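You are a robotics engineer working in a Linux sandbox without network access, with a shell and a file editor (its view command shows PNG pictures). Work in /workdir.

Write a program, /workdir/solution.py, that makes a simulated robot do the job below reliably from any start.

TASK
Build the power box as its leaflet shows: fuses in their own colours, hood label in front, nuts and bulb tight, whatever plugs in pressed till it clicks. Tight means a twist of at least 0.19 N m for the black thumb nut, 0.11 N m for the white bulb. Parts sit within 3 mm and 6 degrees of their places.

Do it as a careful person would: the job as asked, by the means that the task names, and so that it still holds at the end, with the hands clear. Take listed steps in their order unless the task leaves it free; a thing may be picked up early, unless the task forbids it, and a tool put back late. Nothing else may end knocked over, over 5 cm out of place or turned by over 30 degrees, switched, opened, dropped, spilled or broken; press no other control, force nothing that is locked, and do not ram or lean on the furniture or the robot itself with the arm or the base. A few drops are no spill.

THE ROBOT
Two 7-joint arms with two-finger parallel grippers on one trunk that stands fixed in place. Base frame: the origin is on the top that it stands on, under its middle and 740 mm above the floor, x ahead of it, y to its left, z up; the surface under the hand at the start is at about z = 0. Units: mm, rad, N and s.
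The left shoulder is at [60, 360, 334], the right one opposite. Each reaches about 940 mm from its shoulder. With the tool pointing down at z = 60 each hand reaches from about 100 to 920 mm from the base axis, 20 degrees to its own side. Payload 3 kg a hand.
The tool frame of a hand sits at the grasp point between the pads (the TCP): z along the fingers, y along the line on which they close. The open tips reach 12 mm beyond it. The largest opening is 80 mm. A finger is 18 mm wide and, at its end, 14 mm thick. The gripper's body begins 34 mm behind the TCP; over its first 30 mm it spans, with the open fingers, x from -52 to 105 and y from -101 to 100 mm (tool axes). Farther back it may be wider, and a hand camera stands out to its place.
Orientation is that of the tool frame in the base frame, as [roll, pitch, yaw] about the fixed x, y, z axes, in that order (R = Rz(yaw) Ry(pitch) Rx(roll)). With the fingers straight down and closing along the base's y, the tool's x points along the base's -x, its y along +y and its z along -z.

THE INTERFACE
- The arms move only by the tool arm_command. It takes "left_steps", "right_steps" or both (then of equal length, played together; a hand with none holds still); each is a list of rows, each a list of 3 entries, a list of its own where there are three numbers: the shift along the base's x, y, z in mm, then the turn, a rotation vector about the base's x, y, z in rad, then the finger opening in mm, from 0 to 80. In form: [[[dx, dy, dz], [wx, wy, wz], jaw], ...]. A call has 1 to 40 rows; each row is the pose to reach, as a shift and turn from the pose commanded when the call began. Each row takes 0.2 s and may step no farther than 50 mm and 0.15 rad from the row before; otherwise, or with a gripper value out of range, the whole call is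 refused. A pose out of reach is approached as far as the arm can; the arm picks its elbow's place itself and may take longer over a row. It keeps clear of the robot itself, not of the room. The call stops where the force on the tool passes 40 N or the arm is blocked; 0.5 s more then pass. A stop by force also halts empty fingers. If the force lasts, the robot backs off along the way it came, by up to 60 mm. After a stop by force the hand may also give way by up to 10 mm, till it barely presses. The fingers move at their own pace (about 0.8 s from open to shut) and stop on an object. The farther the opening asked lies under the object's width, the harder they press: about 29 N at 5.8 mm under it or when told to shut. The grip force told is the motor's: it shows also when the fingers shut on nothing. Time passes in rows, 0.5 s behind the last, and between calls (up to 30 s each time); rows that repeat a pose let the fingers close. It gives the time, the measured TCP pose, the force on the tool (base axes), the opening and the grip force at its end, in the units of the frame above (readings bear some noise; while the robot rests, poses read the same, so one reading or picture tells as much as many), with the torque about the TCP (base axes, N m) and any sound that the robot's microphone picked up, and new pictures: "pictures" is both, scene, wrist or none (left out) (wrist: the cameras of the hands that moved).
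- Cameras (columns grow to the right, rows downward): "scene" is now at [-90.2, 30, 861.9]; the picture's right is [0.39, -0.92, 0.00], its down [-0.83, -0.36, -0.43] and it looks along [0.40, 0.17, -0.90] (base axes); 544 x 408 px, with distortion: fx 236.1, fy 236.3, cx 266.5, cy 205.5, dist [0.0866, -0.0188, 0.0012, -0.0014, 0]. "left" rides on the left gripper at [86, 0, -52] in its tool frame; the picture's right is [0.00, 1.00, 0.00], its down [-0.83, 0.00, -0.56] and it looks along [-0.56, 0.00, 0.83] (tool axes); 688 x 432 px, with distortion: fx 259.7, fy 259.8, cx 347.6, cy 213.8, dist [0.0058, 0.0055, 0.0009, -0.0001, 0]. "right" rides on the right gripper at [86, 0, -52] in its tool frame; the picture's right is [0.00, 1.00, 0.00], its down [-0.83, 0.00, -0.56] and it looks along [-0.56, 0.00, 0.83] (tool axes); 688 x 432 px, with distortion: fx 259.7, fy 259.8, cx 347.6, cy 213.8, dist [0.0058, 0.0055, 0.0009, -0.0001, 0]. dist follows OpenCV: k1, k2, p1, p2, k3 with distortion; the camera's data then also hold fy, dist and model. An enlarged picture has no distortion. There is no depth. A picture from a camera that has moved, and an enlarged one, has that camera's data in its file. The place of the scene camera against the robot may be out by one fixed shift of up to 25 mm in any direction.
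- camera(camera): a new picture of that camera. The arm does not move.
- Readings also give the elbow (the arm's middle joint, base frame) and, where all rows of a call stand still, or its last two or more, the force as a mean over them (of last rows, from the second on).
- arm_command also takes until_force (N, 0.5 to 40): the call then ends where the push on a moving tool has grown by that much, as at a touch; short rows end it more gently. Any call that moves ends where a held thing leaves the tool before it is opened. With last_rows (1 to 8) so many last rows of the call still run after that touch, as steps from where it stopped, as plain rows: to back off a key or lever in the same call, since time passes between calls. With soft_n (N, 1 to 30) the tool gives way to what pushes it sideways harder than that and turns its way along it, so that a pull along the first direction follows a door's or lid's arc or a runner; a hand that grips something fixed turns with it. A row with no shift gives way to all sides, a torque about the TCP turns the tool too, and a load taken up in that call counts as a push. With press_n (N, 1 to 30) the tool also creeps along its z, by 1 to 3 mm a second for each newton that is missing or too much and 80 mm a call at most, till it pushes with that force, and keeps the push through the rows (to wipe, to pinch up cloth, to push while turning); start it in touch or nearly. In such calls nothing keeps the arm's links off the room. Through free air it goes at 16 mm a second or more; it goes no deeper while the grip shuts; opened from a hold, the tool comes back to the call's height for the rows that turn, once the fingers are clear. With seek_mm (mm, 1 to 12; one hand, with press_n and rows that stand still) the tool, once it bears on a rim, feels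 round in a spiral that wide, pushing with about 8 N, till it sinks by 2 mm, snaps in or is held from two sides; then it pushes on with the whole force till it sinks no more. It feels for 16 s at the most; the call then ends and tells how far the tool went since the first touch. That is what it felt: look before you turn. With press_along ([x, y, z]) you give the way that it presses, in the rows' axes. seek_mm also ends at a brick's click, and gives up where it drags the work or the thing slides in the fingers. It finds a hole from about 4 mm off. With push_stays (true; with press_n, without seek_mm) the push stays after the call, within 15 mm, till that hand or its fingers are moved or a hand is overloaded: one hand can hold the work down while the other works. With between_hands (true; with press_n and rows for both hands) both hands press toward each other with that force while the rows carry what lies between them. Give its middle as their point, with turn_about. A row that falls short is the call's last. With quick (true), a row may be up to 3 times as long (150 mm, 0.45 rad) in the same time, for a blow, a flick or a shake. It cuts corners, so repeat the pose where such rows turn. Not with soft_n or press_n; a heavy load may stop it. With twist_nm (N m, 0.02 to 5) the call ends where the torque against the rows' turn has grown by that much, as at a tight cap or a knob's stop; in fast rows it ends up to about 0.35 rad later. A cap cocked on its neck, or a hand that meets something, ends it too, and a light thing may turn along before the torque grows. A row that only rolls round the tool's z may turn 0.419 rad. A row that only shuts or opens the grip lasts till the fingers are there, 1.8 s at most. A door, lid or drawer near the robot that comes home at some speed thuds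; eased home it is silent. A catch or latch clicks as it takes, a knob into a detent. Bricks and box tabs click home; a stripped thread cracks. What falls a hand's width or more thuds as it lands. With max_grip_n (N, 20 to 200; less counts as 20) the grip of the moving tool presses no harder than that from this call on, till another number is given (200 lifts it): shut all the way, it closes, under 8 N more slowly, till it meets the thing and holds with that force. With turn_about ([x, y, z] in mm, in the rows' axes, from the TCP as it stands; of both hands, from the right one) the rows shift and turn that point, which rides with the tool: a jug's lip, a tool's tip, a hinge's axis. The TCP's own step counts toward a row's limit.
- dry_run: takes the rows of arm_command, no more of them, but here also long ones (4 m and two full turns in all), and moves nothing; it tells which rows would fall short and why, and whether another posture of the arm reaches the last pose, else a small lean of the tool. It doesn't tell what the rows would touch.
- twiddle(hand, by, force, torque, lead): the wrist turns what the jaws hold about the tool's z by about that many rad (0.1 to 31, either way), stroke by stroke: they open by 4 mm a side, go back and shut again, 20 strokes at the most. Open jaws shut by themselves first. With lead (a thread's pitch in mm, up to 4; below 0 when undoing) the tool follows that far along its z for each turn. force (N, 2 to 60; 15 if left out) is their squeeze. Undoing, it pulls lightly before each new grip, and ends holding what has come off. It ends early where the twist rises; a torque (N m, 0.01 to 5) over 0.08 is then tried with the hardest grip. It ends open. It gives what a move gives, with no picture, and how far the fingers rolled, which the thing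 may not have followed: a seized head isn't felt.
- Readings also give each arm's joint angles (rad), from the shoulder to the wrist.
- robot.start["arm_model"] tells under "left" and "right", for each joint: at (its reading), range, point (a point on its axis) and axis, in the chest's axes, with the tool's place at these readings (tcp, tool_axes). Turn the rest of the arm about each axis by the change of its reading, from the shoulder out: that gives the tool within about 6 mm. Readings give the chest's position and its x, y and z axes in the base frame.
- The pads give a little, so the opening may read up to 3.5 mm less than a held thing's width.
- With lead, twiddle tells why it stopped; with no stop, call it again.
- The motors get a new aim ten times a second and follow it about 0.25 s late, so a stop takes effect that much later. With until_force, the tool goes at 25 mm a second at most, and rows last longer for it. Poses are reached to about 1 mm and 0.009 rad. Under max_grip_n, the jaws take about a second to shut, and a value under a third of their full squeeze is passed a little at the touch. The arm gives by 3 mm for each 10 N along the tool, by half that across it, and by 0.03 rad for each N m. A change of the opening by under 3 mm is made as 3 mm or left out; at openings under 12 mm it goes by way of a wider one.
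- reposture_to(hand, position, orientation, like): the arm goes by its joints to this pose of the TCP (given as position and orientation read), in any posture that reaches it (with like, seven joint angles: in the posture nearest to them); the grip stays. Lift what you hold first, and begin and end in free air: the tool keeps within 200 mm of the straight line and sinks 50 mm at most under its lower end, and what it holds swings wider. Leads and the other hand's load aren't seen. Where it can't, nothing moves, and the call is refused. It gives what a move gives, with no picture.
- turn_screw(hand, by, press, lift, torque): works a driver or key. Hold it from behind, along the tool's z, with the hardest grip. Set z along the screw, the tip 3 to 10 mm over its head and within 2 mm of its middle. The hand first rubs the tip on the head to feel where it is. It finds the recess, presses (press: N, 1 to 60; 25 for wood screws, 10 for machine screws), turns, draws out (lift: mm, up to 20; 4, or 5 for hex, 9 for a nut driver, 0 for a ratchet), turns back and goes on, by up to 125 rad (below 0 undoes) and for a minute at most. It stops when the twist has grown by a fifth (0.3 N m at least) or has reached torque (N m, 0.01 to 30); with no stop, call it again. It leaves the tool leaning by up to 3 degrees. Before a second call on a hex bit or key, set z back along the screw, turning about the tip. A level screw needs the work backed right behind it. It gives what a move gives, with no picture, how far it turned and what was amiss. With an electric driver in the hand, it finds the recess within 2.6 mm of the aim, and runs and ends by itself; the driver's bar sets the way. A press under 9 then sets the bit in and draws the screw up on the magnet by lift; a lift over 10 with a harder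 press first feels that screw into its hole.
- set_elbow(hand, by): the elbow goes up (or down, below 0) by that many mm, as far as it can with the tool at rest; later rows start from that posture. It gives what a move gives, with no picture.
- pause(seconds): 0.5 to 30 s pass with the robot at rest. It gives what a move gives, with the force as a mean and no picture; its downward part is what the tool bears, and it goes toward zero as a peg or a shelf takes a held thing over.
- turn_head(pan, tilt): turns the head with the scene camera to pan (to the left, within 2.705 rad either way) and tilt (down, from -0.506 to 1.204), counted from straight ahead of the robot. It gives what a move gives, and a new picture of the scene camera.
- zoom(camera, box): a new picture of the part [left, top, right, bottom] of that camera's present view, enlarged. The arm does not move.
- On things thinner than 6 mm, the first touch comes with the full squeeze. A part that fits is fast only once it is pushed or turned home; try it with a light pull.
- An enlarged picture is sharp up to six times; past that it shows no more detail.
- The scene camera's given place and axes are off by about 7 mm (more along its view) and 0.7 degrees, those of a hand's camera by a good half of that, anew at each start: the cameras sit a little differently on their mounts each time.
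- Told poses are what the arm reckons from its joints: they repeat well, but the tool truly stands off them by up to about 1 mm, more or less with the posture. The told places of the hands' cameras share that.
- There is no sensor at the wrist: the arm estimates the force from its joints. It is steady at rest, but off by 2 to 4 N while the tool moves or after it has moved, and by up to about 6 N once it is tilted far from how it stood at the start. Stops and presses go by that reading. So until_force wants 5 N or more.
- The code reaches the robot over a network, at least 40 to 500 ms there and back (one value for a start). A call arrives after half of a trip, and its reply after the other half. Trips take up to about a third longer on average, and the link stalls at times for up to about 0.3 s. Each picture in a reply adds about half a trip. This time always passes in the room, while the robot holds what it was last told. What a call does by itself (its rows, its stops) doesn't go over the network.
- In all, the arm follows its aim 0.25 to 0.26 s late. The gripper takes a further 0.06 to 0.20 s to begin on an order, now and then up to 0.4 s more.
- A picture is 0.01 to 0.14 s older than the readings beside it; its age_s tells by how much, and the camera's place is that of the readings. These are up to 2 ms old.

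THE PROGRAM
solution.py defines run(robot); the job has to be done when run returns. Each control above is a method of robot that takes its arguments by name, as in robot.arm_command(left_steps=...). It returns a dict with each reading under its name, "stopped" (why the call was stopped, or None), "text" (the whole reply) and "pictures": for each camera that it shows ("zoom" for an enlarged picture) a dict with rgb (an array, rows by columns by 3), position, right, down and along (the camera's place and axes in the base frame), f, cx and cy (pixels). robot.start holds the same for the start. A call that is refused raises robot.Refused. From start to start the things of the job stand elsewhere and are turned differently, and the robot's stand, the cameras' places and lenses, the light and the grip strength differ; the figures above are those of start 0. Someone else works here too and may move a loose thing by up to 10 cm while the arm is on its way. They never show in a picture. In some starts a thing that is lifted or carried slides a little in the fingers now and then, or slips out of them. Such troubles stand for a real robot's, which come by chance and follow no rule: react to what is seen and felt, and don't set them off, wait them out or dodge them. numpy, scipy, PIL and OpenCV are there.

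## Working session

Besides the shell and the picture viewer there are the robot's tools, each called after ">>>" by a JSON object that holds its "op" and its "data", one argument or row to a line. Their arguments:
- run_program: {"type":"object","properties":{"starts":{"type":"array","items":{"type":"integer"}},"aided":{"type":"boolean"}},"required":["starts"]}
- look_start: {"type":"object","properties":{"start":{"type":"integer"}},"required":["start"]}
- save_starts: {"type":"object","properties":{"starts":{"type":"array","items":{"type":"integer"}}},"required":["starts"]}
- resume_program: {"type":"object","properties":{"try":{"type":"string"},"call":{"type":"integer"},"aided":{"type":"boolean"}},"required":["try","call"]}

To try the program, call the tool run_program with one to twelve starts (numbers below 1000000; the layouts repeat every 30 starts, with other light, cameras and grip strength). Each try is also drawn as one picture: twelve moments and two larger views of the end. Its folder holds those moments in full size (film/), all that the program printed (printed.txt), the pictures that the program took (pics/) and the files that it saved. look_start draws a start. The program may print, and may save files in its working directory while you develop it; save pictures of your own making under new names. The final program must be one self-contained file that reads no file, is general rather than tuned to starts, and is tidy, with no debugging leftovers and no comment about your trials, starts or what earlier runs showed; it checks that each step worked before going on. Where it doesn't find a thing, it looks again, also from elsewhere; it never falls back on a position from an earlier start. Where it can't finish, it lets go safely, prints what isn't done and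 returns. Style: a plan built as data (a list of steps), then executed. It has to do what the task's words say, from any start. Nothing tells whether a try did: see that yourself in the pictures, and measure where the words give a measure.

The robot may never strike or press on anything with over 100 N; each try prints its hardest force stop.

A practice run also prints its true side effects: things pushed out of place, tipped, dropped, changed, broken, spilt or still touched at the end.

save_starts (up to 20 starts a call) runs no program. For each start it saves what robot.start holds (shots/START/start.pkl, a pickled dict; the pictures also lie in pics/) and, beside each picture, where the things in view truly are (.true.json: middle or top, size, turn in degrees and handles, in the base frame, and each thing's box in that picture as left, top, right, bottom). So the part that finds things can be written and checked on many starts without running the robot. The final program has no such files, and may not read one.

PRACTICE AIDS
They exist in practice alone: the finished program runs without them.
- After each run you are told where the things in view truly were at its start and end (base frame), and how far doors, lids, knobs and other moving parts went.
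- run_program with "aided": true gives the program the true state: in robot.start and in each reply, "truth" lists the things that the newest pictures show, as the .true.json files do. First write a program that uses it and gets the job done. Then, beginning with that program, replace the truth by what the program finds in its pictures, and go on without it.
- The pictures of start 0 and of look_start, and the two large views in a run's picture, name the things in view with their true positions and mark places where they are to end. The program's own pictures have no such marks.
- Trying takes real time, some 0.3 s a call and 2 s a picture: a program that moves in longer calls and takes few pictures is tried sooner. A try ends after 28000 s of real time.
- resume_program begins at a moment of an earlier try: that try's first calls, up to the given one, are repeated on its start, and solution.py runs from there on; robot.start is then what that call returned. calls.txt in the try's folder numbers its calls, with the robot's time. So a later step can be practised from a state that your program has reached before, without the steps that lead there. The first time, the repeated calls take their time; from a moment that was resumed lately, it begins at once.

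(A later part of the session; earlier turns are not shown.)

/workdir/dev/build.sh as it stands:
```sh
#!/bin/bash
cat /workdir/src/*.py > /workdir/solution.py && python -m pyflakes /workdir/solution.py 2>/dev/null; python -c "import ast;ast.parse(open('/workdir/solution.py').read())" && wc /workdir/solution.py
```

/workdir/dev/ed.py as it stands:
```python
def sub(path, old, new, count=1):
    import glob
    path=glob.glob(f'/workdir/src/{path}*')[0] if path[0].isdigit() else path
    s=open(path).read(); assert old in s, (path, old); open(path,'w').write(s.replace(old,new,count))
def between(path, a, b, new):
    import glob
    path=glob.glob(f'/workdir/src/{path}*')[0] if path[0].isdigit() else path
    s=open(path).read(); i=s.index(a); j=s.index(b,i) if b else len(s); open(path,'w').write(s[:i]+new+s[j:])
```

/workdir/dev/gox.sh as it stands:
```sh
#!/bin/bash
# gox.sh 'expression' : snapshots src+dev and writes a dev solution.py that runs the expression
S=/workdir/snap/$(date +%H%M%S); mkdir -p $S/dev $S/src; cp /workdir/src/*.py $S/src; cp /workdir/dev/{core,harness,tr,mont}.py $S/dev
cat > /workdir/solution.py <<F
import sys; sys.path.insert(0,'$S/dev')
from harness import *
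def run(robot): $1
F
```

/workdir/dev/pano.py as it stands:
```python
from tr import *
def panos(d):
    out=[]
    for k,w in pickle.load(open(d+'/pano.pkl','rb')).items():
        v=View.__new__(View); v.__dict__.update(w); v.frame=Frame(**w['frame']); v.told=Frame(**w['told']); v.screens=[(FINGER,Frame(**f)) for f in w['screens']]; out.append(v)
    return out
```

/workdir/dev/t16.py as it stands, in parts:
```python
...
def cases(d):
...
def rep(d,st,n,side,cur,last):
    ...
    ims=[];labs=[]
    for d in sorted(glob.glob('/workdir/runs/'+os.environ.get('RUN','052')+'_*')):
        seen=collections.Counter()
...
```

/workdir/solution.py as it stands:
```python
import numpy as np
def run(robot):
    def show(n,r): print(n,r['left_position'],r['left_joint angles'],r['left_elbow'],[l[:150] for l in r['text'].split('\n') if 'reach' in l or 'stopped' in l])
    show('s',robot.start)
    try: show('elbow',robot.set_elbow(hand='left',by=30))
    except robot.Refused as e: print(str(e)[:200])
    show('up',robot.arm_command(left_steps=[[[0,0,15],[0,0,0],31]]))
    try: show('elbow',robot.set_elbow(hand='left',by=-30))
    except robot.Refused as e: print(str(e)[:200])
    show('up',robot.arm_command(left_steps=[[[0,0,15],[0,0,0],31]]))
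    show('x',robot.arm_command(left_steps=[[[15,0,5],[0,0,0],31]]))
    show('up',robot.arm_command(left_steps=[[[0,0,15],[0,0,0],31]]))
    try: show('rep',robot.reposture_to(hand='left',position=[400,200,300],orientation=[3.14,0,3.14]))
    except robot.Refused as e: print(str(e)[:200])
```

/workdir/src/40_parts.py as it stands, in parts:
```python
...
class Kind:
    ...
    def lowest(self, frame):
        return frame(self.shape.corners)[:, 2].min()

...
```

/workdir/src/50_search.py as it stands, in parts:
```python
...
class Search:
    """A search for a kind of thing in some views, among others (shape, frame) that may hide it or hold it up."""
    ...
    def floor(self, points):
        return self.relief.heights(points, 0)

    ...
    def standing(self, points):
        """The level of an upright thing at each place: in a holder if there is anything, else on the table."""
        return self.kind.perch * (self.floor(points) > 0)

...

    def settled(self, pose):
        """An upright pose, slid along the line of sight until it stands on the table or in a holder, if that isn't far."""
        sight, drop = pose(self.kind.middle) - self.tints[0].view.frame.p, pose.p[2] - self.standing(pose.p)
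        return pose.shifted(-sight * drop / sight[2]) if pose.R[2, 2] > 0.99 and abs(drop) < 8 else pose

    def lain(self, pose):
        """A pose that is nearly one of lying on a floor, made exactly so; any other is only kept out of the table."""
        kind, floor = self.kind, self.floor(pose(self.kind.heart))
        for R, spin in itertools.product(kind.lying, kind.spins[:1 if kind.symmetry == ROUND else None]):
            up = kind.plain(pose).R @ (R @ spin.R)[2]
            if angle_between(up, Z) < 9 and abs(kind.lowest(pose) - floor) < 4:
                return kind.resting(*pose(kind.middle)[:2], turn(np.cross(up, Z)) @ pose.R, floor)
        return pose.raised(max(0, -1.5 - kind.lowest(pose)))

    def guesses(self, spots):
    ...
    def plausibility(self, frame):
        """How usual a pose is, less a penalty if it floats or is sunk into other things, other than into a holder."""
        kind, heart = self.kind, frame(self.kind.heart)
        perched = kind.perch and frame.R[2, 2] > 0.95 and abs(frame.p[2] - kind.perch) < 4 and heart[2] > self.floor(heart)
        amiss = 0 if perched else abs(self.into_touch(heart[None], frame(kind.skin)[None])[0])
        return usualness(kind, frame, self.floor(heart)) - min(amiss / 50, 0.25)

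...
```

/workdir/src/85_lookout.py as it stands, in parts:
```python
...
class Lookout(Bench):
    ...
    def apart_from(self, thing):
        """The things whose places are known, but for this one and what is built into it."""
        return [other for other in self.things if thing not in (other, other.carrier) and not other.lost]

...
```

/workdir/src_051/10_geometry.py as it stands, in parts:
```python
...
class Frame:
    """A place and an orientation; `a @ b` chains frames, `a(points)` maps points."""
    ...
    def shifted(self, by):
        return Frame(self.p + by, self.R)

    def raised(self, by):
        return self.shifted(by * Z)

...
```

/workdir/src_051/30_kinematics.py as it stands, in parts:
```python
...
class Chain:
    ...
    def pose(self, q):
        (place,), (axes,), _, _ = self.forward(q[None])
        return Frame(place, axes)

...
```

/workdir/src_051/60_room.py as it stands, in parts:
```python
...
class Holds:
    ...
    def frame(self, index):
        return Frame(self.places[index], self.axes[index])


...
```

View /workdir/dev/v/a.png

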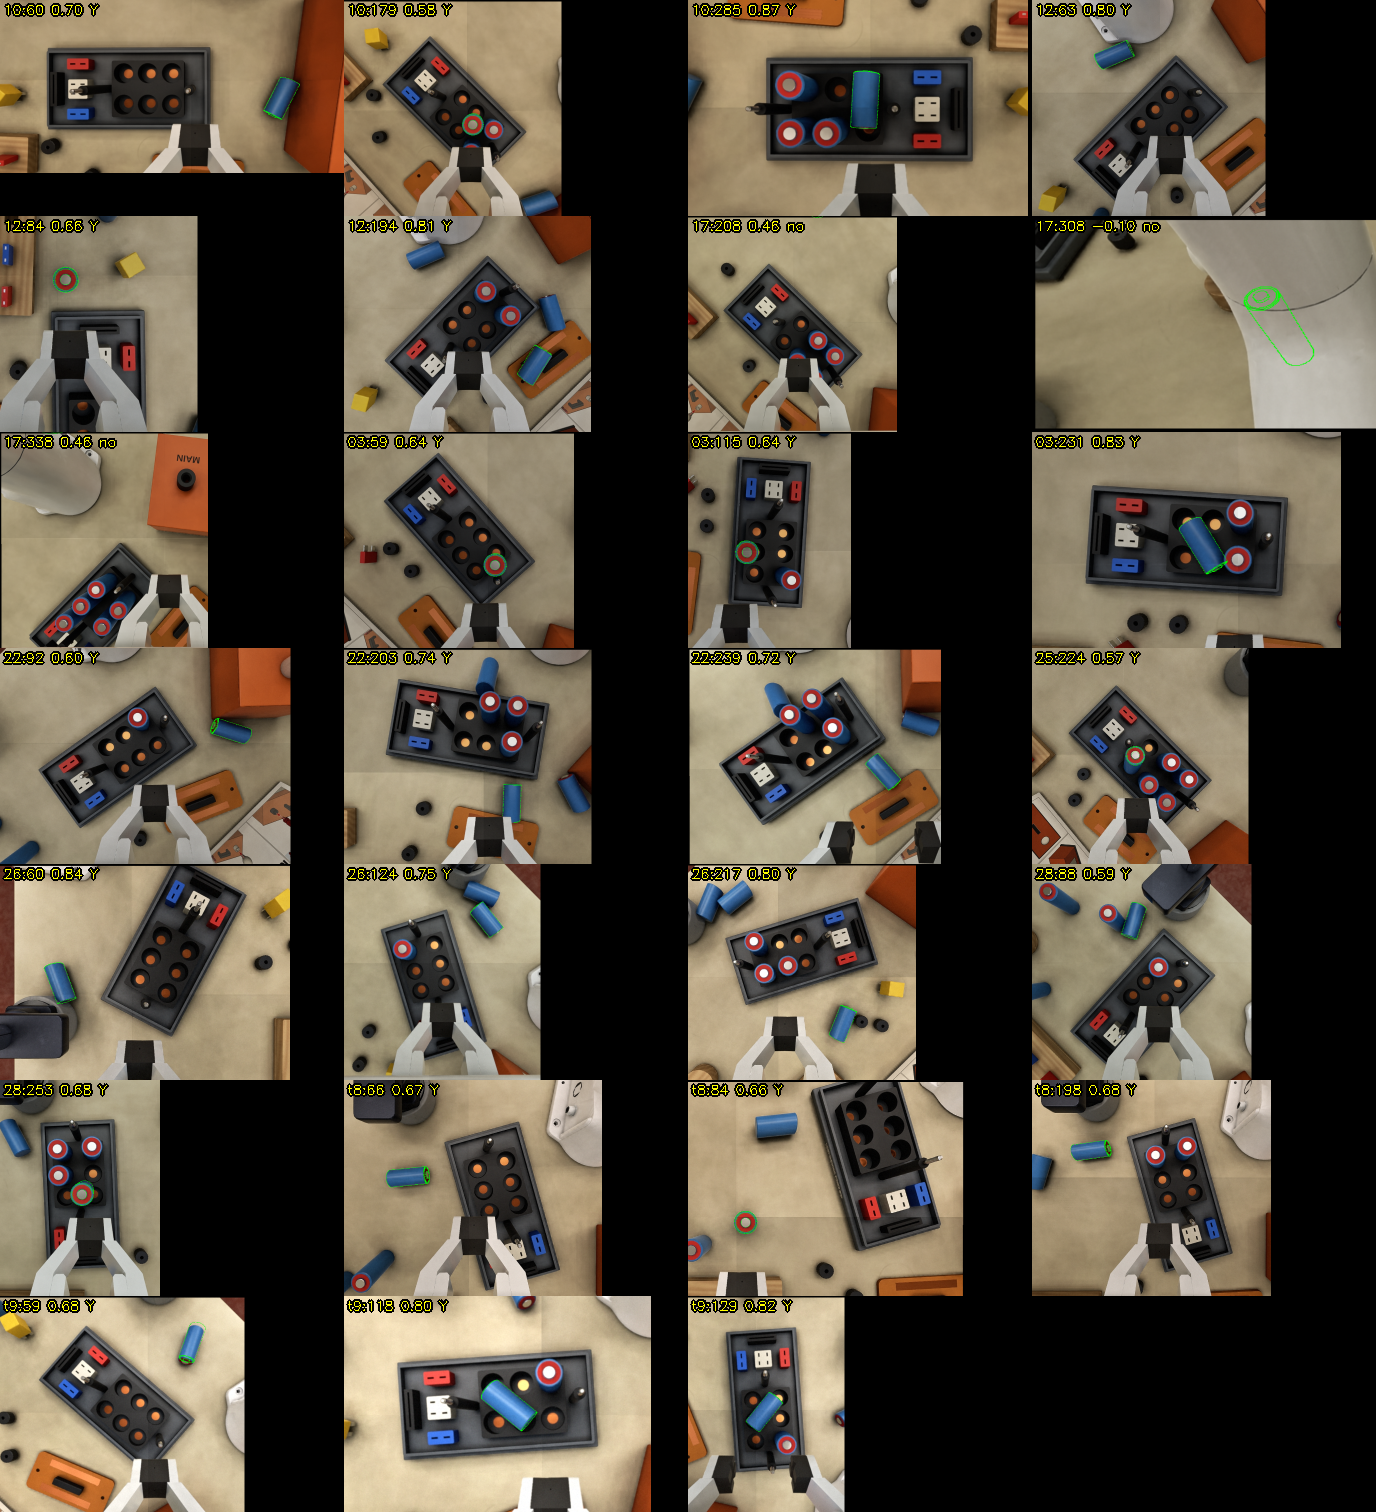

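```bash
cd /workdir/dev; grep -n -A42 "^class Relief" ../src/60_room.py; cat > /tmp/t.py <<'E'
import sys; sys.path.insert(0,'/workdir/dev')
from t16 import *
for d,nn in (('052_start9',59),('052_start10',2718)):
    d='/workdir/runs/'+d
    for st,n,side,cur,l,last in cases(d):
        if n==nn:
            b,t,view,f,tints,dt=rep(d,st,n,side,cur,last)
            se=Search(t.kind,[tints],[(MOUNTS.shape,Frame())]+[(o.kind.shape,o.frame) for o in b.apart_from(t)])
            print(f.frame,f.bonus,se.plausibility(f.frame),np.unique(se.floor(f.frame(t.kind.skin))))
E
python /tmp/t.py
```

```text
15:class Relief:
16-    """Things as maps of their heights."""
17-
18-    CORNER, SIZE = np.array([-400, -1000]), (2000, 1400)
19-
20-    def __init__(self, items):
21-        self.maps, self.outlines = {}, []
22-        for kind, frame in items:
23-            for solid in (s for s in kind.solids if not s.mark):
24-                rings = frame(solid.rings)
25-                for layer in zip(rings[:-1], rings[1:]):
26-                    points = np.vstack(layer)
27-                    hull = cv2.convexHull(np.round((points[:, :2] - self.CORNER) * 16).astype(np.int32))
28-                    self.outlines.append((10 * points[:, 2].max(), hull))
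29-        self.outlines.sort(key=lambda outline: outline[0])
30-
31-    def heights(self, points, margin):
32-        """The greatest height within `margin` of each point's place."""
33-        if margin not in self.maps:
34-            self.maps[margin] = grid = np.zeros(self.SIZE, np.uint16)
35-            for top, hull in self.outlines:
36-                cv2.fillConvexPoly(grid, hull, top, shift=4)
37-                cv2.polylines(grid, [hull], True, top, max(1, int(2 * margin - 1)), shift=4)
38-        cells = np.clip(points[..., :2] - self.CORNER + 0.5, 0, np.array(self.SIZE[::-1]) - 1).astype(int)
39-        return self.maps[margin][cells[..., 1], cells[..., 0]] / 10
40-
41-
42-@dataclass
43-class Room:
44-    """Obstacles: the things' relief, and the robot's tall bodies as rods (end, end, radius)."""
45-    relief: Relief
46-    rods: list
47-
48-    def over(self, points, beside, above):
49-        return (points[..., 2] - self.relief.heights(points, beside) > above).all(-1)
50-
51-    def berth(self, points, radii=0):
52-        """For each set of balls, how far it stays from the rods."""
53-        gap = np.full(len(points), np.inf)
54-        for a, b, radius in self.rods:
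55-            offsets, span = points - np.reshape(a, (-1, 1, 3)), np.reshape(np.subtract(b, a), (-1, 3, 1))
56-            along, square = (offsets @ span)[..., 0], (span * span).sum(1)
57-            share = np.clip(along / square, 0, 1)
[ 21.7 130.8  17.1] [116.1  -0.1  92.3] -0.3029525928970699 -0.024931734050890667 [0.]
[124.2 202.   10.1] [-75.5   1.   87.5] -0.3153713669112561 -0.02365523163089332 [0.]
```

```bash
cd /workdir/dev; cat > /tmp/t.py <<'E'
import sys; sys.path.insert(0,'/workdir/dev')
from t16 import *
ap=Search.appraise
def a(se,pose,*r):
    f=ap(se,pose,*r); print('  ',pose,'->',f.frame,'s%.2f m%.2f b%.2f'%(f.support,f.match,f.bonus),np.round(f.evidence)); return f
Search.appraise=a
for d,nn in (('052_start9',59),('052_start10',2718)):
    d='/workdir/runs/'+d
    for st,n,side,cur,l,last in cases(d):
        if n==nn:
            b,t,view,f,tints,dt=rep(d,st,n,side,cur,last); print(cur,view.frame.p)
E
python /tmp/t.py | cut -c1-150
```

```text
   [ 45.7 141.8   0. ] [-100.    0.    0.] -> [ 45.8 142.7  -0. ] [-100.5    0.5   -0.3] s0.12 m0.28 b0.08 [-88.  14.]
   [ 45.9 142.2   0. ] [-96.   0.   0.] -> [ 48.9 144.4  -0. ] [-95.9   0.6  -0.4] s0.13 m0.26 b0.08 [-86.  13.]
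   [ 25.4 132.5  16. ] [115.1   0.   90. ] -> [ 27.4 132.   15.7] [116.2  -0.   89.8] s0.37 m0.71 b-0.00 [31. 41.]
   [ 80.2 158.3  16. ] [-64.9   0.   90. ] -> [ 86.3 160.7  15.7] [-64.4   0.   90.8] s0.42 m0.63 b-0.02 [35. 35.]
   [ 64.1 150.2  68. ] [ 38.3   0.  180. ] -> [ 61.6 149.5  68. ] [  37.5   -0.1 -179.1] s0.31 m0.80 b-0.00 [ 4. 40.]
   [ 69.  148.6  71.2] [-111.9    0.   174.2] -> [ 70.9 145.9  70.6] [-113.8    0.4  171.4] s0.34 m0.76 b-0.08 [11. 37.]
   [ 88.4 162.1  16. ] [116.2  -0.  -90.2] -> [ 82.9 160.1  10.8] [115.8  -0.5 -90.7] s0.56 m0.70 b-0.20 [75. 37.]
   [ 27.4 132.   15.7] [116.2  -0.   89.8] -> [ 21.7 130.8   7.2] [116.1  -0.1  92.3] s0.56 m0.81 b-0.30 [120.  43.]
-- relocate cell [203.2 195.6  19.6] [-86.   0.   0.] cpu 30 [203.09 196.71 300.5 ]
   [118.4 202.5   0. ] [83.5  0.   0. ] -> [118.7 202.3  -0. ] [82.5  1.8 -1. ] s0.29 m0.84 b0.08 [-5. 44.]
   [118.2 201.8   0. ] [-105.2    0.     0. ] -> [118.7 202.4  -0. ] [-106.9   -1.5    1.2] s0.29 m0.74 b0.08 [-6. 38.]
   [131.5 204.8  10.8] [-76.6  -0.   86. ] -> [131.7 205.1  10.6] [-74.6  -0.2  90.6] s0.45 m0.78 b-0.13 [76. 37.]
   [ 83.2 193.3  10.8] [103.4  -0.   86. ] -> [ 86.  194.9  10.8] [98.1 -0.2 88.1] s0.28 m0.67 b-0.01 [-7. 31.]
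   [109.4 199.8  42. ] [-48.4   0.  180. ] -> [108.4 200.5  41.9] [-49.7  -1.8 178.3] s0.27 m0.81 b-0.01 [-14.  40.]
   [113.  202.5  45.2] [-37.9   0.  171.9] -> [112.5 203.9  43.8] [-36.8  -1.3 168.4] s0.29 m0.88 b-0.08 [-7. 44.]
   [ 91.2 194.   10.1] [-74.6  -0.2 -89.4] -> [ 88.7 193.5  12.4] [-74.6  -0.2 -89.9] s0.31 m0.66 b-0.00 [ 3. 32.]
   [131.7 205.1  10.6] [-74.6  -0.2  90.6] -> [124.2 202.   -0.5] [-75.5   1.   87.5] s0.61 m0.87 b-0.32 [166.  37.]
-- relocate plug [298.4 272.2 126.4] [90.2 -0.4  1.8] cpu 966 [298.98 272.53 286.99]
```

```bash
cd /workdir/dev; cat > /tmp/e.py <<'E'
import sys; sys.path.insert(0,'/workdir/dev')
from ed import *
between('50','    def settled(self','    def lain','''    def slid(self, pose, rise):
        """A pose that is moved along the nearest camera's line of sight until it has risen by so much."""
        sight = min((pose(self.kind.middle) - t.view.frame.p for t in self.tints), key=np.linalg.norm)
        return pose.shifted(sight * rise / sight[2])

    def settled(self, pose):
        """An upright pose, stood on the table or in a holder if that isn't far."""
        rise = self.standing(pose.p) - pose.p[2]
        return self.slid(pose, rise) if pose.R[2, 2] > 0.99 and abs(rise) < 8 else pose

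''')
sub('50','''        kind, floor = self.kind, self.floor(pose(self.kind.heart))
        for R, spin''','''        kind, pose = self.kind, self.slid(pose, max(0, -1.5 - self.kind.lowest(pose)))
        floor = self.floor(pose(kind.heart))
        for R, spin''')
sub('50','''        return pose.raised(max(0, -1.5 - kind.lowest(pose)))
''','''        return pose
''')
E
python /tmp/e.py; cat tsearch.py | head -40; cat drops.py | head -30; ls -d ../runs/05[01]* ../runs/04[89]*
```

```text
from pano import *
import time
ORDER=LARGE_THINGS+SMALL_THINGS
def go(d,extra=False):
    s=int(d.split('start')[1]); V=panos(d); t0=time.time()
    tints=[Tints(v,table_colour(v)) for v in V]; out=table_outline(tints)
    for t in tints: t.explain(MOUNTS.solids+COLUMNS,Frame())
    spots=np.mgrid[-60:800:6,-1000:1000:6].reshape(2,-1).T; spots=spots[within(out,spots)]
    found=[]; T=truth(s); txt=[]
    for k in ORDER+([CELL,NUT,PLUG,RED_FUSE,BLUE_FUSE,BULB,BOARD,RELAY,STAND] if extra else []):
        if k is PLATE:
            for t in tints: t.confine(out)
        sp=spots[within(out,spots,60 if k is LEAFLET else 15)]; ot=[(a.shape,b) for a,b in found]; fd=Search(k,tints,ot).near(sp) if 'Search' in globals() else search(k,tints,sp,ot); f,sc=fd.frame,fd.likeness
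        if len(found)>=len(ORDER):
            if sc>.3: txt.append('x%s %.2f@%d,%d'%(k.name[:5],sc,*f.p[:2]))
            continue
        found.append((k,f)); pass
        for t in tints: t.explain(k.solids,f)
        c=[t for t in T if kind_of(t['name']) is k]; e=''
        if c and not(k is CELL and len(c)<6 and min(np.linalg.norm(t['centre']-f(k.middle)) for t in c)>40):
            t=min(c,key=lambda t:np.linalg.norm(t['centre']-f(k.middle))); d_=np.linalg.norm(t['centre']-f(k.middle)); tl=angle_between(f.R[:,2],Z)
            dy=(f.yaw-t['yaw']+180/k.symmetry)%(360/k.symmetry)-180/k.symmetry if k is not RELAY and k.symmetry<24 and tl<30 else 0
            if d_>7 or abs(tl-t['tilt'])>7 or abs(dy)>5: e='!(%.0fmm tilt %.0f/%.0f yaw %.0f)'%(d_,tl,t['tilt'],dy)
        
        if e or sc<.42: txt.append('%s%d%s'%(k.name[:4],100*sc,e))
    print(s,'%.0fs'%(time.time()-t0),' '.join(txt),flush=True)
    return V,found
if __name__=='__main__':
    ims=[]
    for d in sys.argv[1:]:
        V,found=go(glob.glob('/workdir/runs/0[0-2]*_start'+d+'/pano.pkl')[-1][:-9],False); ims+=[draw(v,[(k.shape,f) for k,f in found])[50:1150] for v in V]
    if len(sys.argv)<4: mont('v/a.png',2,.45,ims[:4])
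import sys,re,glob
for d in sys.argv[1:]:
    n=0; cur=None; out=[]
    for l in open(d+'/log.txt'):
        m=re.match(r'(\d+) ',l)
        if m: n=int(m.group(1))
        if l.startswith('@@ DROP'): cur=n
        if l.startswith('==== '):
            ok=l.startswith('==== done'); name=' '.join(l.split()[2:4]).replace('thumb nut','nut').replace(' into','').replace(' on,','').replace('charger ','').replace('contact ','').replace(' fuse','')
            if cur or not ok: out.append(f"{name}{'' if ok else '!!'}@{cur}+{n-(cur or n)}")
            cur=None
    print(d[5:],'; '.join(out))
../runs/048_start143
../runs/049_start143
../runs/050_start153
../runs/050_start158
../runs/050_start160
../runs/050_start168
../runs/050_start169
../runs/050_start170
../runs/050_start176
../runs/050_start177
../runs/050_start178
../runs/050_start179
../runs/051_start181
../runs/051_start183
../runs/051_start185
../runs/051_start189
../runs/051_start190
../runs/051_start191
../runs/051_start192
../runs/051_start198
../runs/051_start199
../runs/051_start203
```

```bash
cd /workdir/dev; sed -i 's/t.explain(MOUNTS.solids+COLUMNS,Frame())/t.explain([(MOUNTS.solids+COLUMNS,Frame())])/; s/t.explain(k.solids,f)/t.explain([(k.solids,f)])/' tsearch.py; ls ../runs/0[0-2]*_start*/pano.pkl | sed 's/.*start//; s/\/.*//' | sort -nu | tr '\n' ' '; echo; (python tsearch.py 0 1 2 4 21 > o1.txt 2>&1 &  python tsearch.py 23 29 6 7 48 > o2.txt 2>&1; wait); cat o1.txt o2.txt | cut -c1-250
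```

```text
7 21 31 32 34 44 48 53 59 60 63 65 66 68 69 70 71 72 73 75 
Traceback (most recent call last):
  File "/workdir/dev/tsearch.py", line 31, in <module>
    V,found=go(glob.glob('/workdir/runs/0[0-2]*_start'+d+'/pano.pkl')[-1][:-9],False); ims+=[draw(v,[(k.shape,f) for k,f in found])[50:1150] for v in V]
               ~~~~~~~~~~~~~~~~~~~~~~~~~~~~~~~~~~~~~~~~~~~~~~~~~~~~~~^^^^
IndexError: list index out of range
Traceback (most recent call last):
  File "/workdir/dev/tsearch.py", line 31, in <module>
    V,found=go(glob.glob('/workdir/runs/0[0-2]*_start'+d+'/pano.pkl')[-1][:-9],False); ims+=[draw(v,[(k.shape,f) for k,f in found])[50:1150] for v in V]
               ~~~~~~~~~~~~~~~~~~~~~~~~~~~~~~~~~~~~~~~~~~~~~~~~~~~~~~^^^^
IndexError: list index out of range
```

```bash
cd /workdir/dev; (python tsearch.py 60 31 32 34 21 > o1.txt 2>&1 &  python tsearch.py 53 59 66 7 48 > o2.txt 2>&1; wait); cat o1.txt o2.txt | cut -c1-250
```

```text
60 36s 
31 36s 
32 58s 
34 44s 
21 35s cell67!(3mm tilt 180/0 yaw 0)
53 39s 
59 49s 
66 41s bulb35
7 37s 
48 34s 
```

```bash
cd /workdir; dev/build.sh; dev/gox.sh 'dropping(robot,0.35)'
```

```text
  2563  15312 129999 /workdir/solution.py
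```

>>> {"op": "run_program", "data": {
  "starts": [205,206,207,208,209,210,211,212,213,214]
}}

```text
start 205: the program ran to its end; ended at 2194 s after 1175 calls; force stops 2, the hardest at 40 N; side effects: none; picture: runs/054_start205/film.png
truly, at the start (base frame, mm): power box chassis middle [298.0, -39.0, 51.0], turned -90.0 degrees; large blue cell middle [176.0, 35.0, 34.0], turned -36.0 degrees; large blue cell middle [664.0, -313.0, 34.0], turned 177.0 degrees; large blue cell middle [411.0, -583.0, 34.0], turned 106.0 degrees; large blue cell middle [320.0, -595.0, 34.0], turned 109.0 degrees; large blue cell middle [317.0, -346.0, 34.0], turned -111.0 degrees; large blue cell middle [232.0, -566.0, 34.0], turned 77.0 degrees; contact plate middle [441.0, 51.0, 9.0], turned -84.0 degrees; red fuse middle [462.0, -205.0, 25.0], turned -90.0 degrees; blue fuse middle [462.0, -265.0, 25.0], turned -90.0 degrees; yellow relay middle [579.0, -473.0, 20.0], turned 87.0 degrees; charger board middle [461.0, -374.0, 34.0], turned -90.0 degrees; black thumb nut middle [464.0, -73.0, 8.0], turned -117.0 degrees; black thumb nut middle [411.0, -99.0, 8.0], turned 34.0 degrees; orange hood middle [345.0, 331.0, 68.0], turned -96.0 degrees; red isolator plug middle [461.0, -425.0, 27.0], turned -90.0 degrees
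truly, at the end (base frame, mm): power box chassis middle [297.0, -39.0, 51.0], turned -90.0 degrees; large blue cell middle [322.0, 41.0, 48.0], turned -91.0 degrees; orange hood middle [297.0, -39.0, 82.0], turned -90.0 degrees; red isolator plug middle [298.0, -131.0, 142.0], turned 179.0 degrees; white bulb middle [297.0, 53.0, 155.0], turned 44.0 degrees; power box leaflet middle [626.0, 59.0, 133.0], turned -96.0 degrees
built 16 calls 1174

start 206: the program ran to its end; ended at 2831 s after 1802 calls; force stops 1, the hardest at 40 N; side effects: none; picture: runs/054_start206/film.png
truly, at the start (base frame, mm): power box chassis middle [227.0, 138.0, 51.0], turned 62.0 degrees; large blue cell middle [187.0, -141.0, 34.0], turned 83.0 degrees; large blue cell middle [330.0, -382.0, 34.0], turned -120.0 degrees; large blue cell middle [198.0, -216.0, 34.0], turned -146.0 degrees; large blue cell middle [610.0, -100.0, 34.0], turned 54.0 degrees; large blue cell middle [238.0, -83.0, 34.0], turned -82.0 degrees; large blue cell middle [258.0, -344.0, 34.0], turned -72.0 degrees; contact plate middle [467.0, 381.0, 9.0], turned 71.0 degrees; red fuse middle [454.0, -21.0, 25.0], turned -90.0 degrees; blue fuse middle [454.0, -81.0, 25.0], turned -90.0 degrees; yellow relay middle [407.0, 209.0, 20.0], turned 37.0 degrees; charger board middle [454.0, -190.0, 34.0], turned -90.0 degrees; black thumb nut middle [456.0, 147.0, 8.0], turned 85.0 degrees; black thumb nut middle [393.0, 111.0, 8.0], turned -71.0 degrees; orange hood middle [277.0, 479.0, 68.0], turned -80.0 degrees; red isolator plug middle [531.0, -312.0, 21.0], turned 138.0 degrees
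truly, at the end (base frame, mm): power box chassis middle [227.0, 138.0, 51.0], turned 62.0 degrees; large blue cell middle [167.0, 79.0, 48.0], turned 111.0 degrees; contact plate middle [208.0, 103.0, 91.0], turned -118.0 degrees; red fuse middle [300.0, 187.0, 35.0], turned -118.0 degrees; blue fuse middle [227.0, 227.0, 35.0], turned 62.0 degrees; charger board middle [161.0, 264.0, 5.0], turned -17.0 degrees; black thumb nut middle [242.0, 166.0, 95.0], turned 165.0 degrees; orange hood middle [227.0, 138.0, 82.0], turned 62.0 degrees; red isolator plug middle [270.0, 219.0, 142.0], turned -97.0 degrees; white bulb middle [505.0, 110.0, 27.0], turned -121.0 degrees; power box leaflet middle [648.0, 205.0, 133.0], turned -91.0 degrees; wooden fuse holder middle [454.0, -132.0, 10.0], turned -90.0 degrees; wooden bulb holder middle [272.0, -201.0, 11.0], turned -83.0 degrees
FAILED 960 charger board into its slot
FAILED 1798 bulb into LAMP
built 16 calls 1800

start 207: the program ran to its end; ended at 1841 s after 1100 calls; force stops 0; side effects: none; picture: runs/054_start207/film.png
truly, at the start (base frame, mm): power box chassis middle [264.0, 253.0, 51.0], turned -87.0 degrees; large blue cell middle [105.0, -116.0, 34.0], turned -120.0 degrees; large blue cell middle [89.0, 183.0, 34.0], turned -90.0 degrees; large blue cell middle [245.0, -148.0, 34.0], turned -80.0 degrees; large blue cell middle [192.0, -63.0, 34.0], turned -16.0 degrees; large blue cell middle [520.0, -106.0, 34.0], turned -70.0 degrees; large blue cell middle [540.0, -195.0, 34.0], turned -117.0 degrees; contact plate middle [414.0, 343.0, 9.0], turned -97.0 degrees; red fuse middle [395.0, 30.0, 25.0], turned -90.0 degrees; blue fuse middle [395.0, -30.0, 25.0],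 turned -90.0 degrees; yellow relay middle [41.0, 94.0, 20.0], turned -53.0 degrees; charger board middle [395.0, -139.0, 34.0], turned -90.0 degrees; black thumb nut middle [440.0, 130.0, 8.0], turned -131.0 degrees; black thumb nut middle [327.0, 30.0, 8.0], turned -119.0 degrees; orange hood middle [269.0, 594.0, 68.0], turned 92.0 degrees; red isolator plug middle [468.0, -192.0, 21.0], turned -170.0 degrees
truly, at the end (base frame, mm): power box chassis middle [264.0, 253.0, 51.0], turned -87.0 degrees; large blue cell middle [287.0, 334.0, 48.0], turned 164.0 degrees; orange hood middle [264.0, 253.0, 82.0], turned -87.0 degrees; red isolator plug middle [269.0, 161.0, 142.0], turned -84.0 degrees; white bulb middle [260.0, 345.0, 155.0], turned -35.0 degrees; power box leaflet middle [598.0, 184.0, 133.0], turned -90.0 degrees
built 16 calls 1093

start 208: the program ran to its end; ended at 5242 s after 3107 calls; force stops 0; side effects: bb bulb on the floor; picture: runs/054_start208/film.png
truly, at the start (base frame, mm): power box chassis middle [214.0, 103.0, 51.0], turned 3.0 degrees; large blue cell middle [245.0, 257.0, 34.0], turned -17.0 degrees; large blue cell middle [375.0, -160.0, 34.0], turned 5.0 degrees; large blue cell middle [347.0, -68.0, 34.0], turned 4.0 degrees; large blue cell middle [128.0, -43.0, 34.0], turned -134.0 degrees; large blue cell middle [223.0, -37.0, 34.0], turned -96.0 degrees; large blue cell middle [178.0, -150.0, 34.0], turned 148.0 degrees; contact plate middle [468.0, 338.0, 9.0], turned -85.0 degrees; red fuse middle [445.0, 80.0, 25.0], turned -90.0 degrees; blue fuse middle [445.0, 20.0, 25.0], turned -90.0 degrees; yellow relay middle [540.0, -125.0, 20.0], turned 75.0 degrees; charger board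 middle [445.0, -89.0, 34.0], turned -90.0 degrees; black thumb nut middle [336.0, 222.0, 8.0], turned -84.0 degrees; black thumb nut middle [406.0, 197.0, 8.0], turned -115.0 degrees; orange hood middle [256.0, 490.0, 68.0], turned -100.0 degrees; red isolator plug middle [494.0, -201.0, 21.0], turned 116.0 degrees
truly, at the end (base frame, mm): power box chassis middle [214.0, 103.0, 51.0], turned 3.0 degrees; contact plate middle [173.0, 101.0, 91.0], turned 2.0 degrees; red fuse middle [294.0, 65.0, 35.0], turned 3.0 degrees; blue fuse middle [290.0, 149.0, 35.0], turned -177.0 degrees; yellow relay middle [291.0, 106.0, 38.0], turned 3.0 degrees; charger board middle [333.0, 109.0, 43.0], turned -177.0 degrees; black thumb nut middle [57.0, 82.0, 13.0], turned -87.0 degrees; orange hood middle [214.0, 103.0, 82.0], turned 3.0 degrees; red isolator plug middle [306.0, 107.0, 142.0], turned -67.0 degrees
FAILED 967 thumb nut 2 onto its stud
FAILED 3103 bulb into LAMP
built 16 calls 3105

start 209: the program ran to its end; ended at 2468 s after 1536 calls; force stops 0; side effects: none; picture: runs/054_start209/film.png
truly, at the start (base frame, mm): power box chassis middle [309.0, 243.0, 51.0], turned -90.0 degrees; large blue cell middle [173.0, 78.0, 34.0], turned -117.0 degrees; large blue cell middle [590.0, -56.0, 34.0], turned 10.0 degrees; large blue cell middle [88.0, -8.0, 34.0], turned 79.0 degrees; large blue cell middle [559.0, 16.0, 34.0], turned -40.0 degrees; large blue cell middle [594.0, -140.0, 34.0], turned 55.0 degrees; large blue cell middle [502.0, -229.0, 34.0], turned 113.0 degrees; contact plate middle [451.0, 390.0, 9.0], turned -92.0 degrees; red fuse middle [443.0, 84.0, 25.0], turned -89.0 degrees; blue fuse middle [444.0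, 24.0, 25.0], turned -89.0 degrees; yellow relay middle [483.0, 270.0, 20.0], turned -122.0 degrees; charger board middle [445.0, -85.0, 34.0], turned -89.0 degrees; black thumb nut middle [417.0, 240.0, 8.0], turned -83.0 degrees; black thumb nut middle [496.0, 215.0, 8.0], turned -81.0 degrees; orange hood middle [471.0, 648.0, 68.0], turned -153.0 degrees; red isolator plug middle [446.0, -136.0, 27.0], turned -89.0 degrees
truly, at the end (base frame, mm): power box chassis middle [309.0, 243.0, 51.0], turned -90.0 degrees; large blue cell middle [335.0, 323.0, 48.0], turned -142.0 degrees; large blue cell middle [501.0, 257.0, 16.0], turned -102.0 degrees; large blue cell middle [283.0, 283.0, 48.0], turned 70.0 degrees; contact plate middle [310.0, 282.0, 91.0], turned -90.0 degrees; red fuse middle [267.0, 165.0, 35.0], turned -90.0 degrees; blue fuse middle [351.0, 165.0, 35.0], turned -90.0 degrees; yellow relay middle [309.0, 166.0, 38.0], turned -90.0 degrees; black thumb nut middle [310.0, 355.0, 95.0], turned -105.0 degrees; black thumb nut middle [344.0, 209.0, 22.0], turned 71.0 degrees; orange hood middle [309.0, 243.0, 82.0], turned -90.0 degrees; red isolator plug middle [309.0, 151.0, 142.0], turned -24.0 degrees; white bulb middle [310.0, 335.0, 155.0], turned 116.0 degrees; power box leaflet middle [638.0, 273.0, 133.0], turned -93.0 degrees
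FAILED 488 cell 6 into its well
FAILED 1360 thumb nut 2 onto its stud
built 16 calls 1535

start 210: the program ran to its end; ended at 2603 s after 1698 calls; force stops 1, the hardest at 40 N; side effects: none; picture: runs/054_start210/film.png
truly, at the start (base frame, mm): power box chassis middle [252.0, 179.0, 51.0], turned -95.0 degrees; large blue cell middle [94.0, 80.0, 34.0], turned -170.0 degrees; large blue cell middle [262.0, -22.0, 34.0], turned 94.0 degrees; large blue cell middle [249.0, -90.0, 34.0], turned 104.0 degrees; large blue cell middle [538.0, -120.0, 34.0], turned 176.0 degrees; large blue cell middle [84.0, -116.0, 34.0], turned -70.0 degrees; large blue cell middle [542.0, -62.0, 34.0], turned 120.0 degrees; contact plate middle [421.0, 328.0, 9.0], turned -102.0 degrees; red fuse middle [395.0, 30.0, 25.0], turned -90.0 degrees; blue fuse middle [395.0, -30.0, 25.0], turned -90.0 degrees; yellow relay middle [437.0, 187.0, 20.0], turned 88.0 degrees; charger board middle [395.0, -139.0, 34.0], turned -90.0 degrees; black thumb nut middle [388.0, 158.0, 8.0], turned -121.0 degrees; black thumb nut middle [456.0, 141.0, 8.0], turned 101.0 degrees; orange hood middle [387.0, 592.0, 68.0], turned 128.0 degrees; red isolator plug middle [395.0, -190.0, 27.0], turned -90.0 degrees
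truly, at the end (base frame, mm): power box chassis middle [252.0, 179.0, 51.0], turned -95.0 degrees; large blue cell middle [226.0, 182.0, 48.0], turned 93.0 degrees; contact plate middle [255.0, 219.0, 91.0], turned -95.0 degrees; black thumb nut middle [249.0, 147.0, 95.0], turned 95.0 degrees; orange hood middle [252.0, 179.0, 82.0], turned -95.0 degrees; red isolator plug middle [243.0, 88.0, 142.0], turned 20.0 degrees; white bulb middle [260.0, 271.0, 155.0], turned -34.0 degrees; power box leaflet middle [612.0, 204.0, 133.0], turned -90.0 degrees
FAILED 791 relay into its socket
FAILED 1271 charger board into its slot
built 16 calls 1698

start 211: the program ran to its end; ended at 3094 s after 1775 calls; force stops 1, the hardest at 40 N; side effects: none; picture: runs/054_start211/film.png
truly, at the start (base frame, mm): power box chassis middle [216.0, -108.0, 51.0], turned -119.0 degrees; large blue cell middle [537.0, -439.0, 34.0], turned 174.0 degrees; large blue cell middle [302.0, -327.0, 34.0], turned -110.0 degrees; large blue cell middle [587.0, -523.0, 34.0], turned 139.0 degrees; large blue cell middle [421.0, -642.0, 34.0], turned 78.0 degrees; large blue cell middle [240.0, -607.0, 34.0], turned -12.0 degrees; contact plate middle [434.0, -21.0, 9.0], turned -95.0 degrees; red fuse middle [435.0, -311.0, 25.0], turned -91.0 degrees; blue fuse middle [434.0, -371.0, 25.0], turned -91.0 degrees; yellow relay middle [302.0, -486.0, 20.0], turned -111.0 degrees; charger board middle [432.0, -480.0, 34.0], turned -91.0 degrees; black thumb nut middle [466.0, -160.0, 8.0], turned -93.0 degrees; black thumb nut middle [408.0, -210.0, 8.0], turned -172.0 degrees; orange hood middle [307.0, 267.0, 68.0], turned -129.0 degrees; red isolator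 plug middle [449.0, -595.0, 12.0], turned -7.0 degrees; white bulb middle [346.0, -564.0, 33.0], turned 72.0 degrees
truly, at the end (base frame, mm): power box chassis middle [216.0, -108.0, 51.0], turned -119.0 degrees; large blue cell middle [278.0, -51.0, 48.0], turned -64.0 degrees; large blue cell middle [213.0, -61.0, 48.0], turned 21.0 degrees; contact plate middle [236.0, -73.0, 96.0], turned 61.0 degrees; red fuse middle [141.0, -157.0, 35.0], turned 61.0 degrees; black thumb nut middle [270.0, -10.0, 101.0], turned -154.0 degrees; orange hood middle [216.0, -108.0, 82.0], turned -119.0 degrees; red isolator plug middle [171.0, -189.0, 142.0], turned -41.0 degrees; white bulb middle [260.0, -28.0, 155.0], turned -68.0 degrees; power box leaflet middle [650.0, -114.0, 133.0], turned -86.0 degrees
FAILED 332 cell 4 into its well
FAILED 607 cell 6 into its well
FAILED 1332 contact plate over the studs
FAILED 1469 thumb nut 1 onto its stud
FAILED 1585 thumb nut 2 onto its stud
built 16 calls 1763

start 212: the program ran to its end; ended at 3204 s after 1541 calls; force stops 0; side effects: none; picture: runs/054_start212/film.png
truly, at the start (base frame, mm): power box chassis middle [302.0, 302.0, 51.0], turned 88.0 degrees; large blue cell middle [149.0, 168.0, 34.0], turned 0.0 degrees; large blue cell middle [640.0, -3.0, 34.0], turned -102.0 degrees; large blue cell middle [89.0, 86.0, 34.0], turned 32.0 degrees; large blue cell middle [365.0, 100.0, 34.0], turned 74.0 degrees; large blue cell middle [222.0, -145.0, 34.0], turned 168.0 degrees; large blue cell middle [237.0, 78.0, 34.0], turned 76.0 degrees; contact plate middle [460.0, 348.0, 9.0], turned 105.0 degrees; red fuse middle [500.0, 198.0, 5.0], turned -18.0 degrees; blue fuse middle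 [445.0, 20.0, 25.0], turned -90.0 degrees; yellow relay middle [375.0, -4.0, 20.0], turned -19.0 degrees; charger board middle [445.0, -89.0, 34.0], turned -90.0 degrees; black thumb nut middle [420.0, 219.0, 8.0], turned -72.0 degrees; black thumb nut middle [495.0, 160.0, 8.0], turned -87.0 degrees; orange hood middle [208.0, 616.0, 68.0], turned 158.0 degrees; red isolator plug middle [443.0, -220.0, 21.0], turned 138.0 degrees
truly, at the end (base frame, mm): power box chassis middle [302.0, 302.0, 51.0], turned 88.0 degrees; large blue cell middle [327.0, 261.0, 48.0], turned 66.0 degrees; large blue cell middle [329.0, 301.0, 48.0], turned -118.0 degrees; contact plate middle [301.0, 263.0, 91.0], turned 88.0 degrees; red fuse middle [347.0, 378.0, 36.0], turned -92.0 degrees; blue fuse middle [263.0, 382.0, 35.0], turned 88.0 degrees; yellow relay middle [305.0, 380.0, 38.0], turned -92.0 degrees; charger board middle [320.0, 505.0, 5.0], turned 60.0 degrees; black thumb nut middle [299.0, 190.0, 95.0], turned -126.0 degrees; black thumb nut middle [303.0, 334.0, 95.0], turned -99.0 degrees; orange hood middle [302.0, 302.0, 82.0], turned 88.0 degrees; red isolator plug middle [306.0, 394.0, 142.0], turned -174.0 degrees; white bulb middle [299.0, 210.0, 155.0], turned 144.0 degrees; wooden fuse holder middle [445.0, -30.0, 10.0], turned -90.0 degrees; power box leaflet middle [652.0, 258.0, 133.0], turned -90.0 degrees
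FAILED 1092 charger board into its slot
built 16 calls 1539

start 213: the program ran to its end; ended at 3574 s after 2362 calls; force stops 3, the hardest at 40 N; side effects: none; picture: runs/054_start213/film.png
truly, at the start (base frame, mm): power box chassis middle [257.0, 284.0, 51.0], turned -91.0 degrees; large blue cell middle [267.0, -86.0, 34.0], turned 149.0 degrees; large blue cell middle [107.0, 225.0, 34.0], turned -56.0 degrees; large blue cell middle [182.0, -90.0, 34.0], turned 34.0 degrees; large blue cell middle [89.0, 138.0, 34.0], turned 67.0 degrees; large blue cell middle [244.0, 20.0, 34.0], turned -126.0 degrees; large blue cell middle [484.0, -161.0, 34.0], turned -37.0 degrees; contact plate middle [409.0, 333.0, 9.0], turned -87.0 degrees; red fuse middle [395.0, 80.0, 25.0], turned -90.0 degrees; blue fuse middle [396.0, -39.0, 25.0], turned 125.0 degrees; yellow relay middle [519.0, -33.0, 20.0], turned -126.0 degrees; charger board middle [395.0, -89.0, 34.0], turned -90.0 degrees; black thumb nut middle [402.0, 207.0, 8.0], turned -99.0 degrees; black thumb nut middle [300.0, 52.0, 8.0], turned -94.0 degrees; orange hood middle [243.0, 630.0, 68.0], turned 153.0 degrees; red isolator plug middle [395.0, -140.0, 27.0], turned -90.0 degrees
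truly, at the end (base frame, mm): power box chassis middle [258.0, 284.0, 51.0], turned -91.0 degrees; large blue cell middle [284.0, 284.0, 48.0], turned 116.0 degrees; contact plate middle [148.0, 401.0, 16.0], turned 89.0 degrees; red fuse middle [215.0, 207.0, 35.0], turned -91.0 degrees; blue fuse middle [296.0, 206.0, 47.0], turned 96.0 degrees; yellow relay middle [159.0, 293.0, 14.0], turned 72.0 degrees; charger board middle [256.0, 165.0, 43.0], turned -91.0 degrees; black thumb nut middle [259.0, 396.0, 95.0], turned 18.0 degrees; orange hood middle [258.0, 284.0, 82.0], turned -91.0 degrees; red isolator plug middle [256.0, 192.0, 142.0], turned 101.0 degrees; white bulb middle [259.0, 376.0, 155.0], turned 60.0 degrees; power box leaflet middle [581.0, 315.0, 133.0], turned -90.0 degrees
FAILED 774 blue fuse into the blue holder
FAILED 925 relay into its socket
FAILED 1277 contact plate over the studs
FAILED 1844 thumb nut 2 onto its stud
built 16 calls 2361

start 214: the program ran to its end; ended at 2917 s after 1634 calls; force stops 0; side effects: none; picture: runs/054_start214/film.png
truly, at the start (base frame, mm): power box chassis middle [305.0, 250.0, 51.0], turned -90.0 degrees; large blue cell middle [170.0, 254.0, 34.0], turned 58.0 degrees; large blue cell middle [158.0, -39.0, 34.0], turned -2.0 degrees; large blue cell middle [503.0, -257.0, 34.0], turned 132.0 degrees; large blue cell middle [177.0, 183.0, 34.0], turned 99.0 degrees; large blue cell middle [138.0, 17.0, 34.0], turned -114.0 degrees; large blue cell middle [206.0, -94.0, 34.0], turned -32.0 degrees; contact plate middle [455.0, 419.0, 9.0], turned 104.0 degrees; red fuse middle [457.0, 95.0, 25.0], turned -91.0 degrees; yellow relay middle [543.0, 22.0, 14.0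], turned 47.0 degrees; charger board middle [455.0, -73.0, 34.0], turned -91.0 degrees; black thumb nut middle [458.0, 274.0, 8.0], turned -99.0 degrees; black thumb nut middle [422.0, 171.0, 8.0], turned -110.0 degrees; orange hood middle [280.0, 590.0, 68.0], turned -100.0 degrees; red isolator plug middle [381.0, -106.0, 21.0], turned 11.0 degrees; white bulb middle [270.0, -175.0, 33.0], turned 6.0 degrees
truly, at the end (base frame, mm): power box chassis middle [305.0, 250.0, 51.0], turned -90.0 degrees; large blue cell middle [279.0, 249.0, 48.0], turned 18.0 degrees; large blue cell middle [279.0, 289.0, 48.0], turned 172.0 degrees; large blue cell middle [279.0, 330.0, 48.0], turned 60.0 degrees; large blue cell middle [233.0, 435.0, 34.0], turned -53.0 degrees; large blue cell middle [332.0, 289.0, 48.0], turned -148.0 degrees; contact plate middle [304.0, 289.0, 91.0], turned 90.0 degrees; red fuse middle [223.0, 320.0, 17.0], turned 95.0 degrees; blue fuse middle [347.0, 171.0, 35.0], turned -90.0 degrees; yellow relay middle [305.0, 173.0, 38.0], turned 90.0 degrees; charger board middle [756.0, 45.0, 5.0], turned -120.0 degrees; black thumb nut middle [305.0, 362.0, 95.0], turned -27.0 degrees; black thumb nut middle [305.0, 218.0, 95.0], turned -150.0 degrees; orange hood middle [500.0, 251.0, 79.0], turned -92.0 degrees; red isolator plug middle [381.0, -106.0, 21.0], turned 11.0 degrees; white bulb middle [270.0, -175.0, 33.0], turned 6.0 degrees
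FAILED 327 cell 6 into its well
FAILED 852 red fuse into the red holder
FAILED 1170 charger board into its slot
FAILED 1629 hood on, label in front
built 14 calls 1629
```

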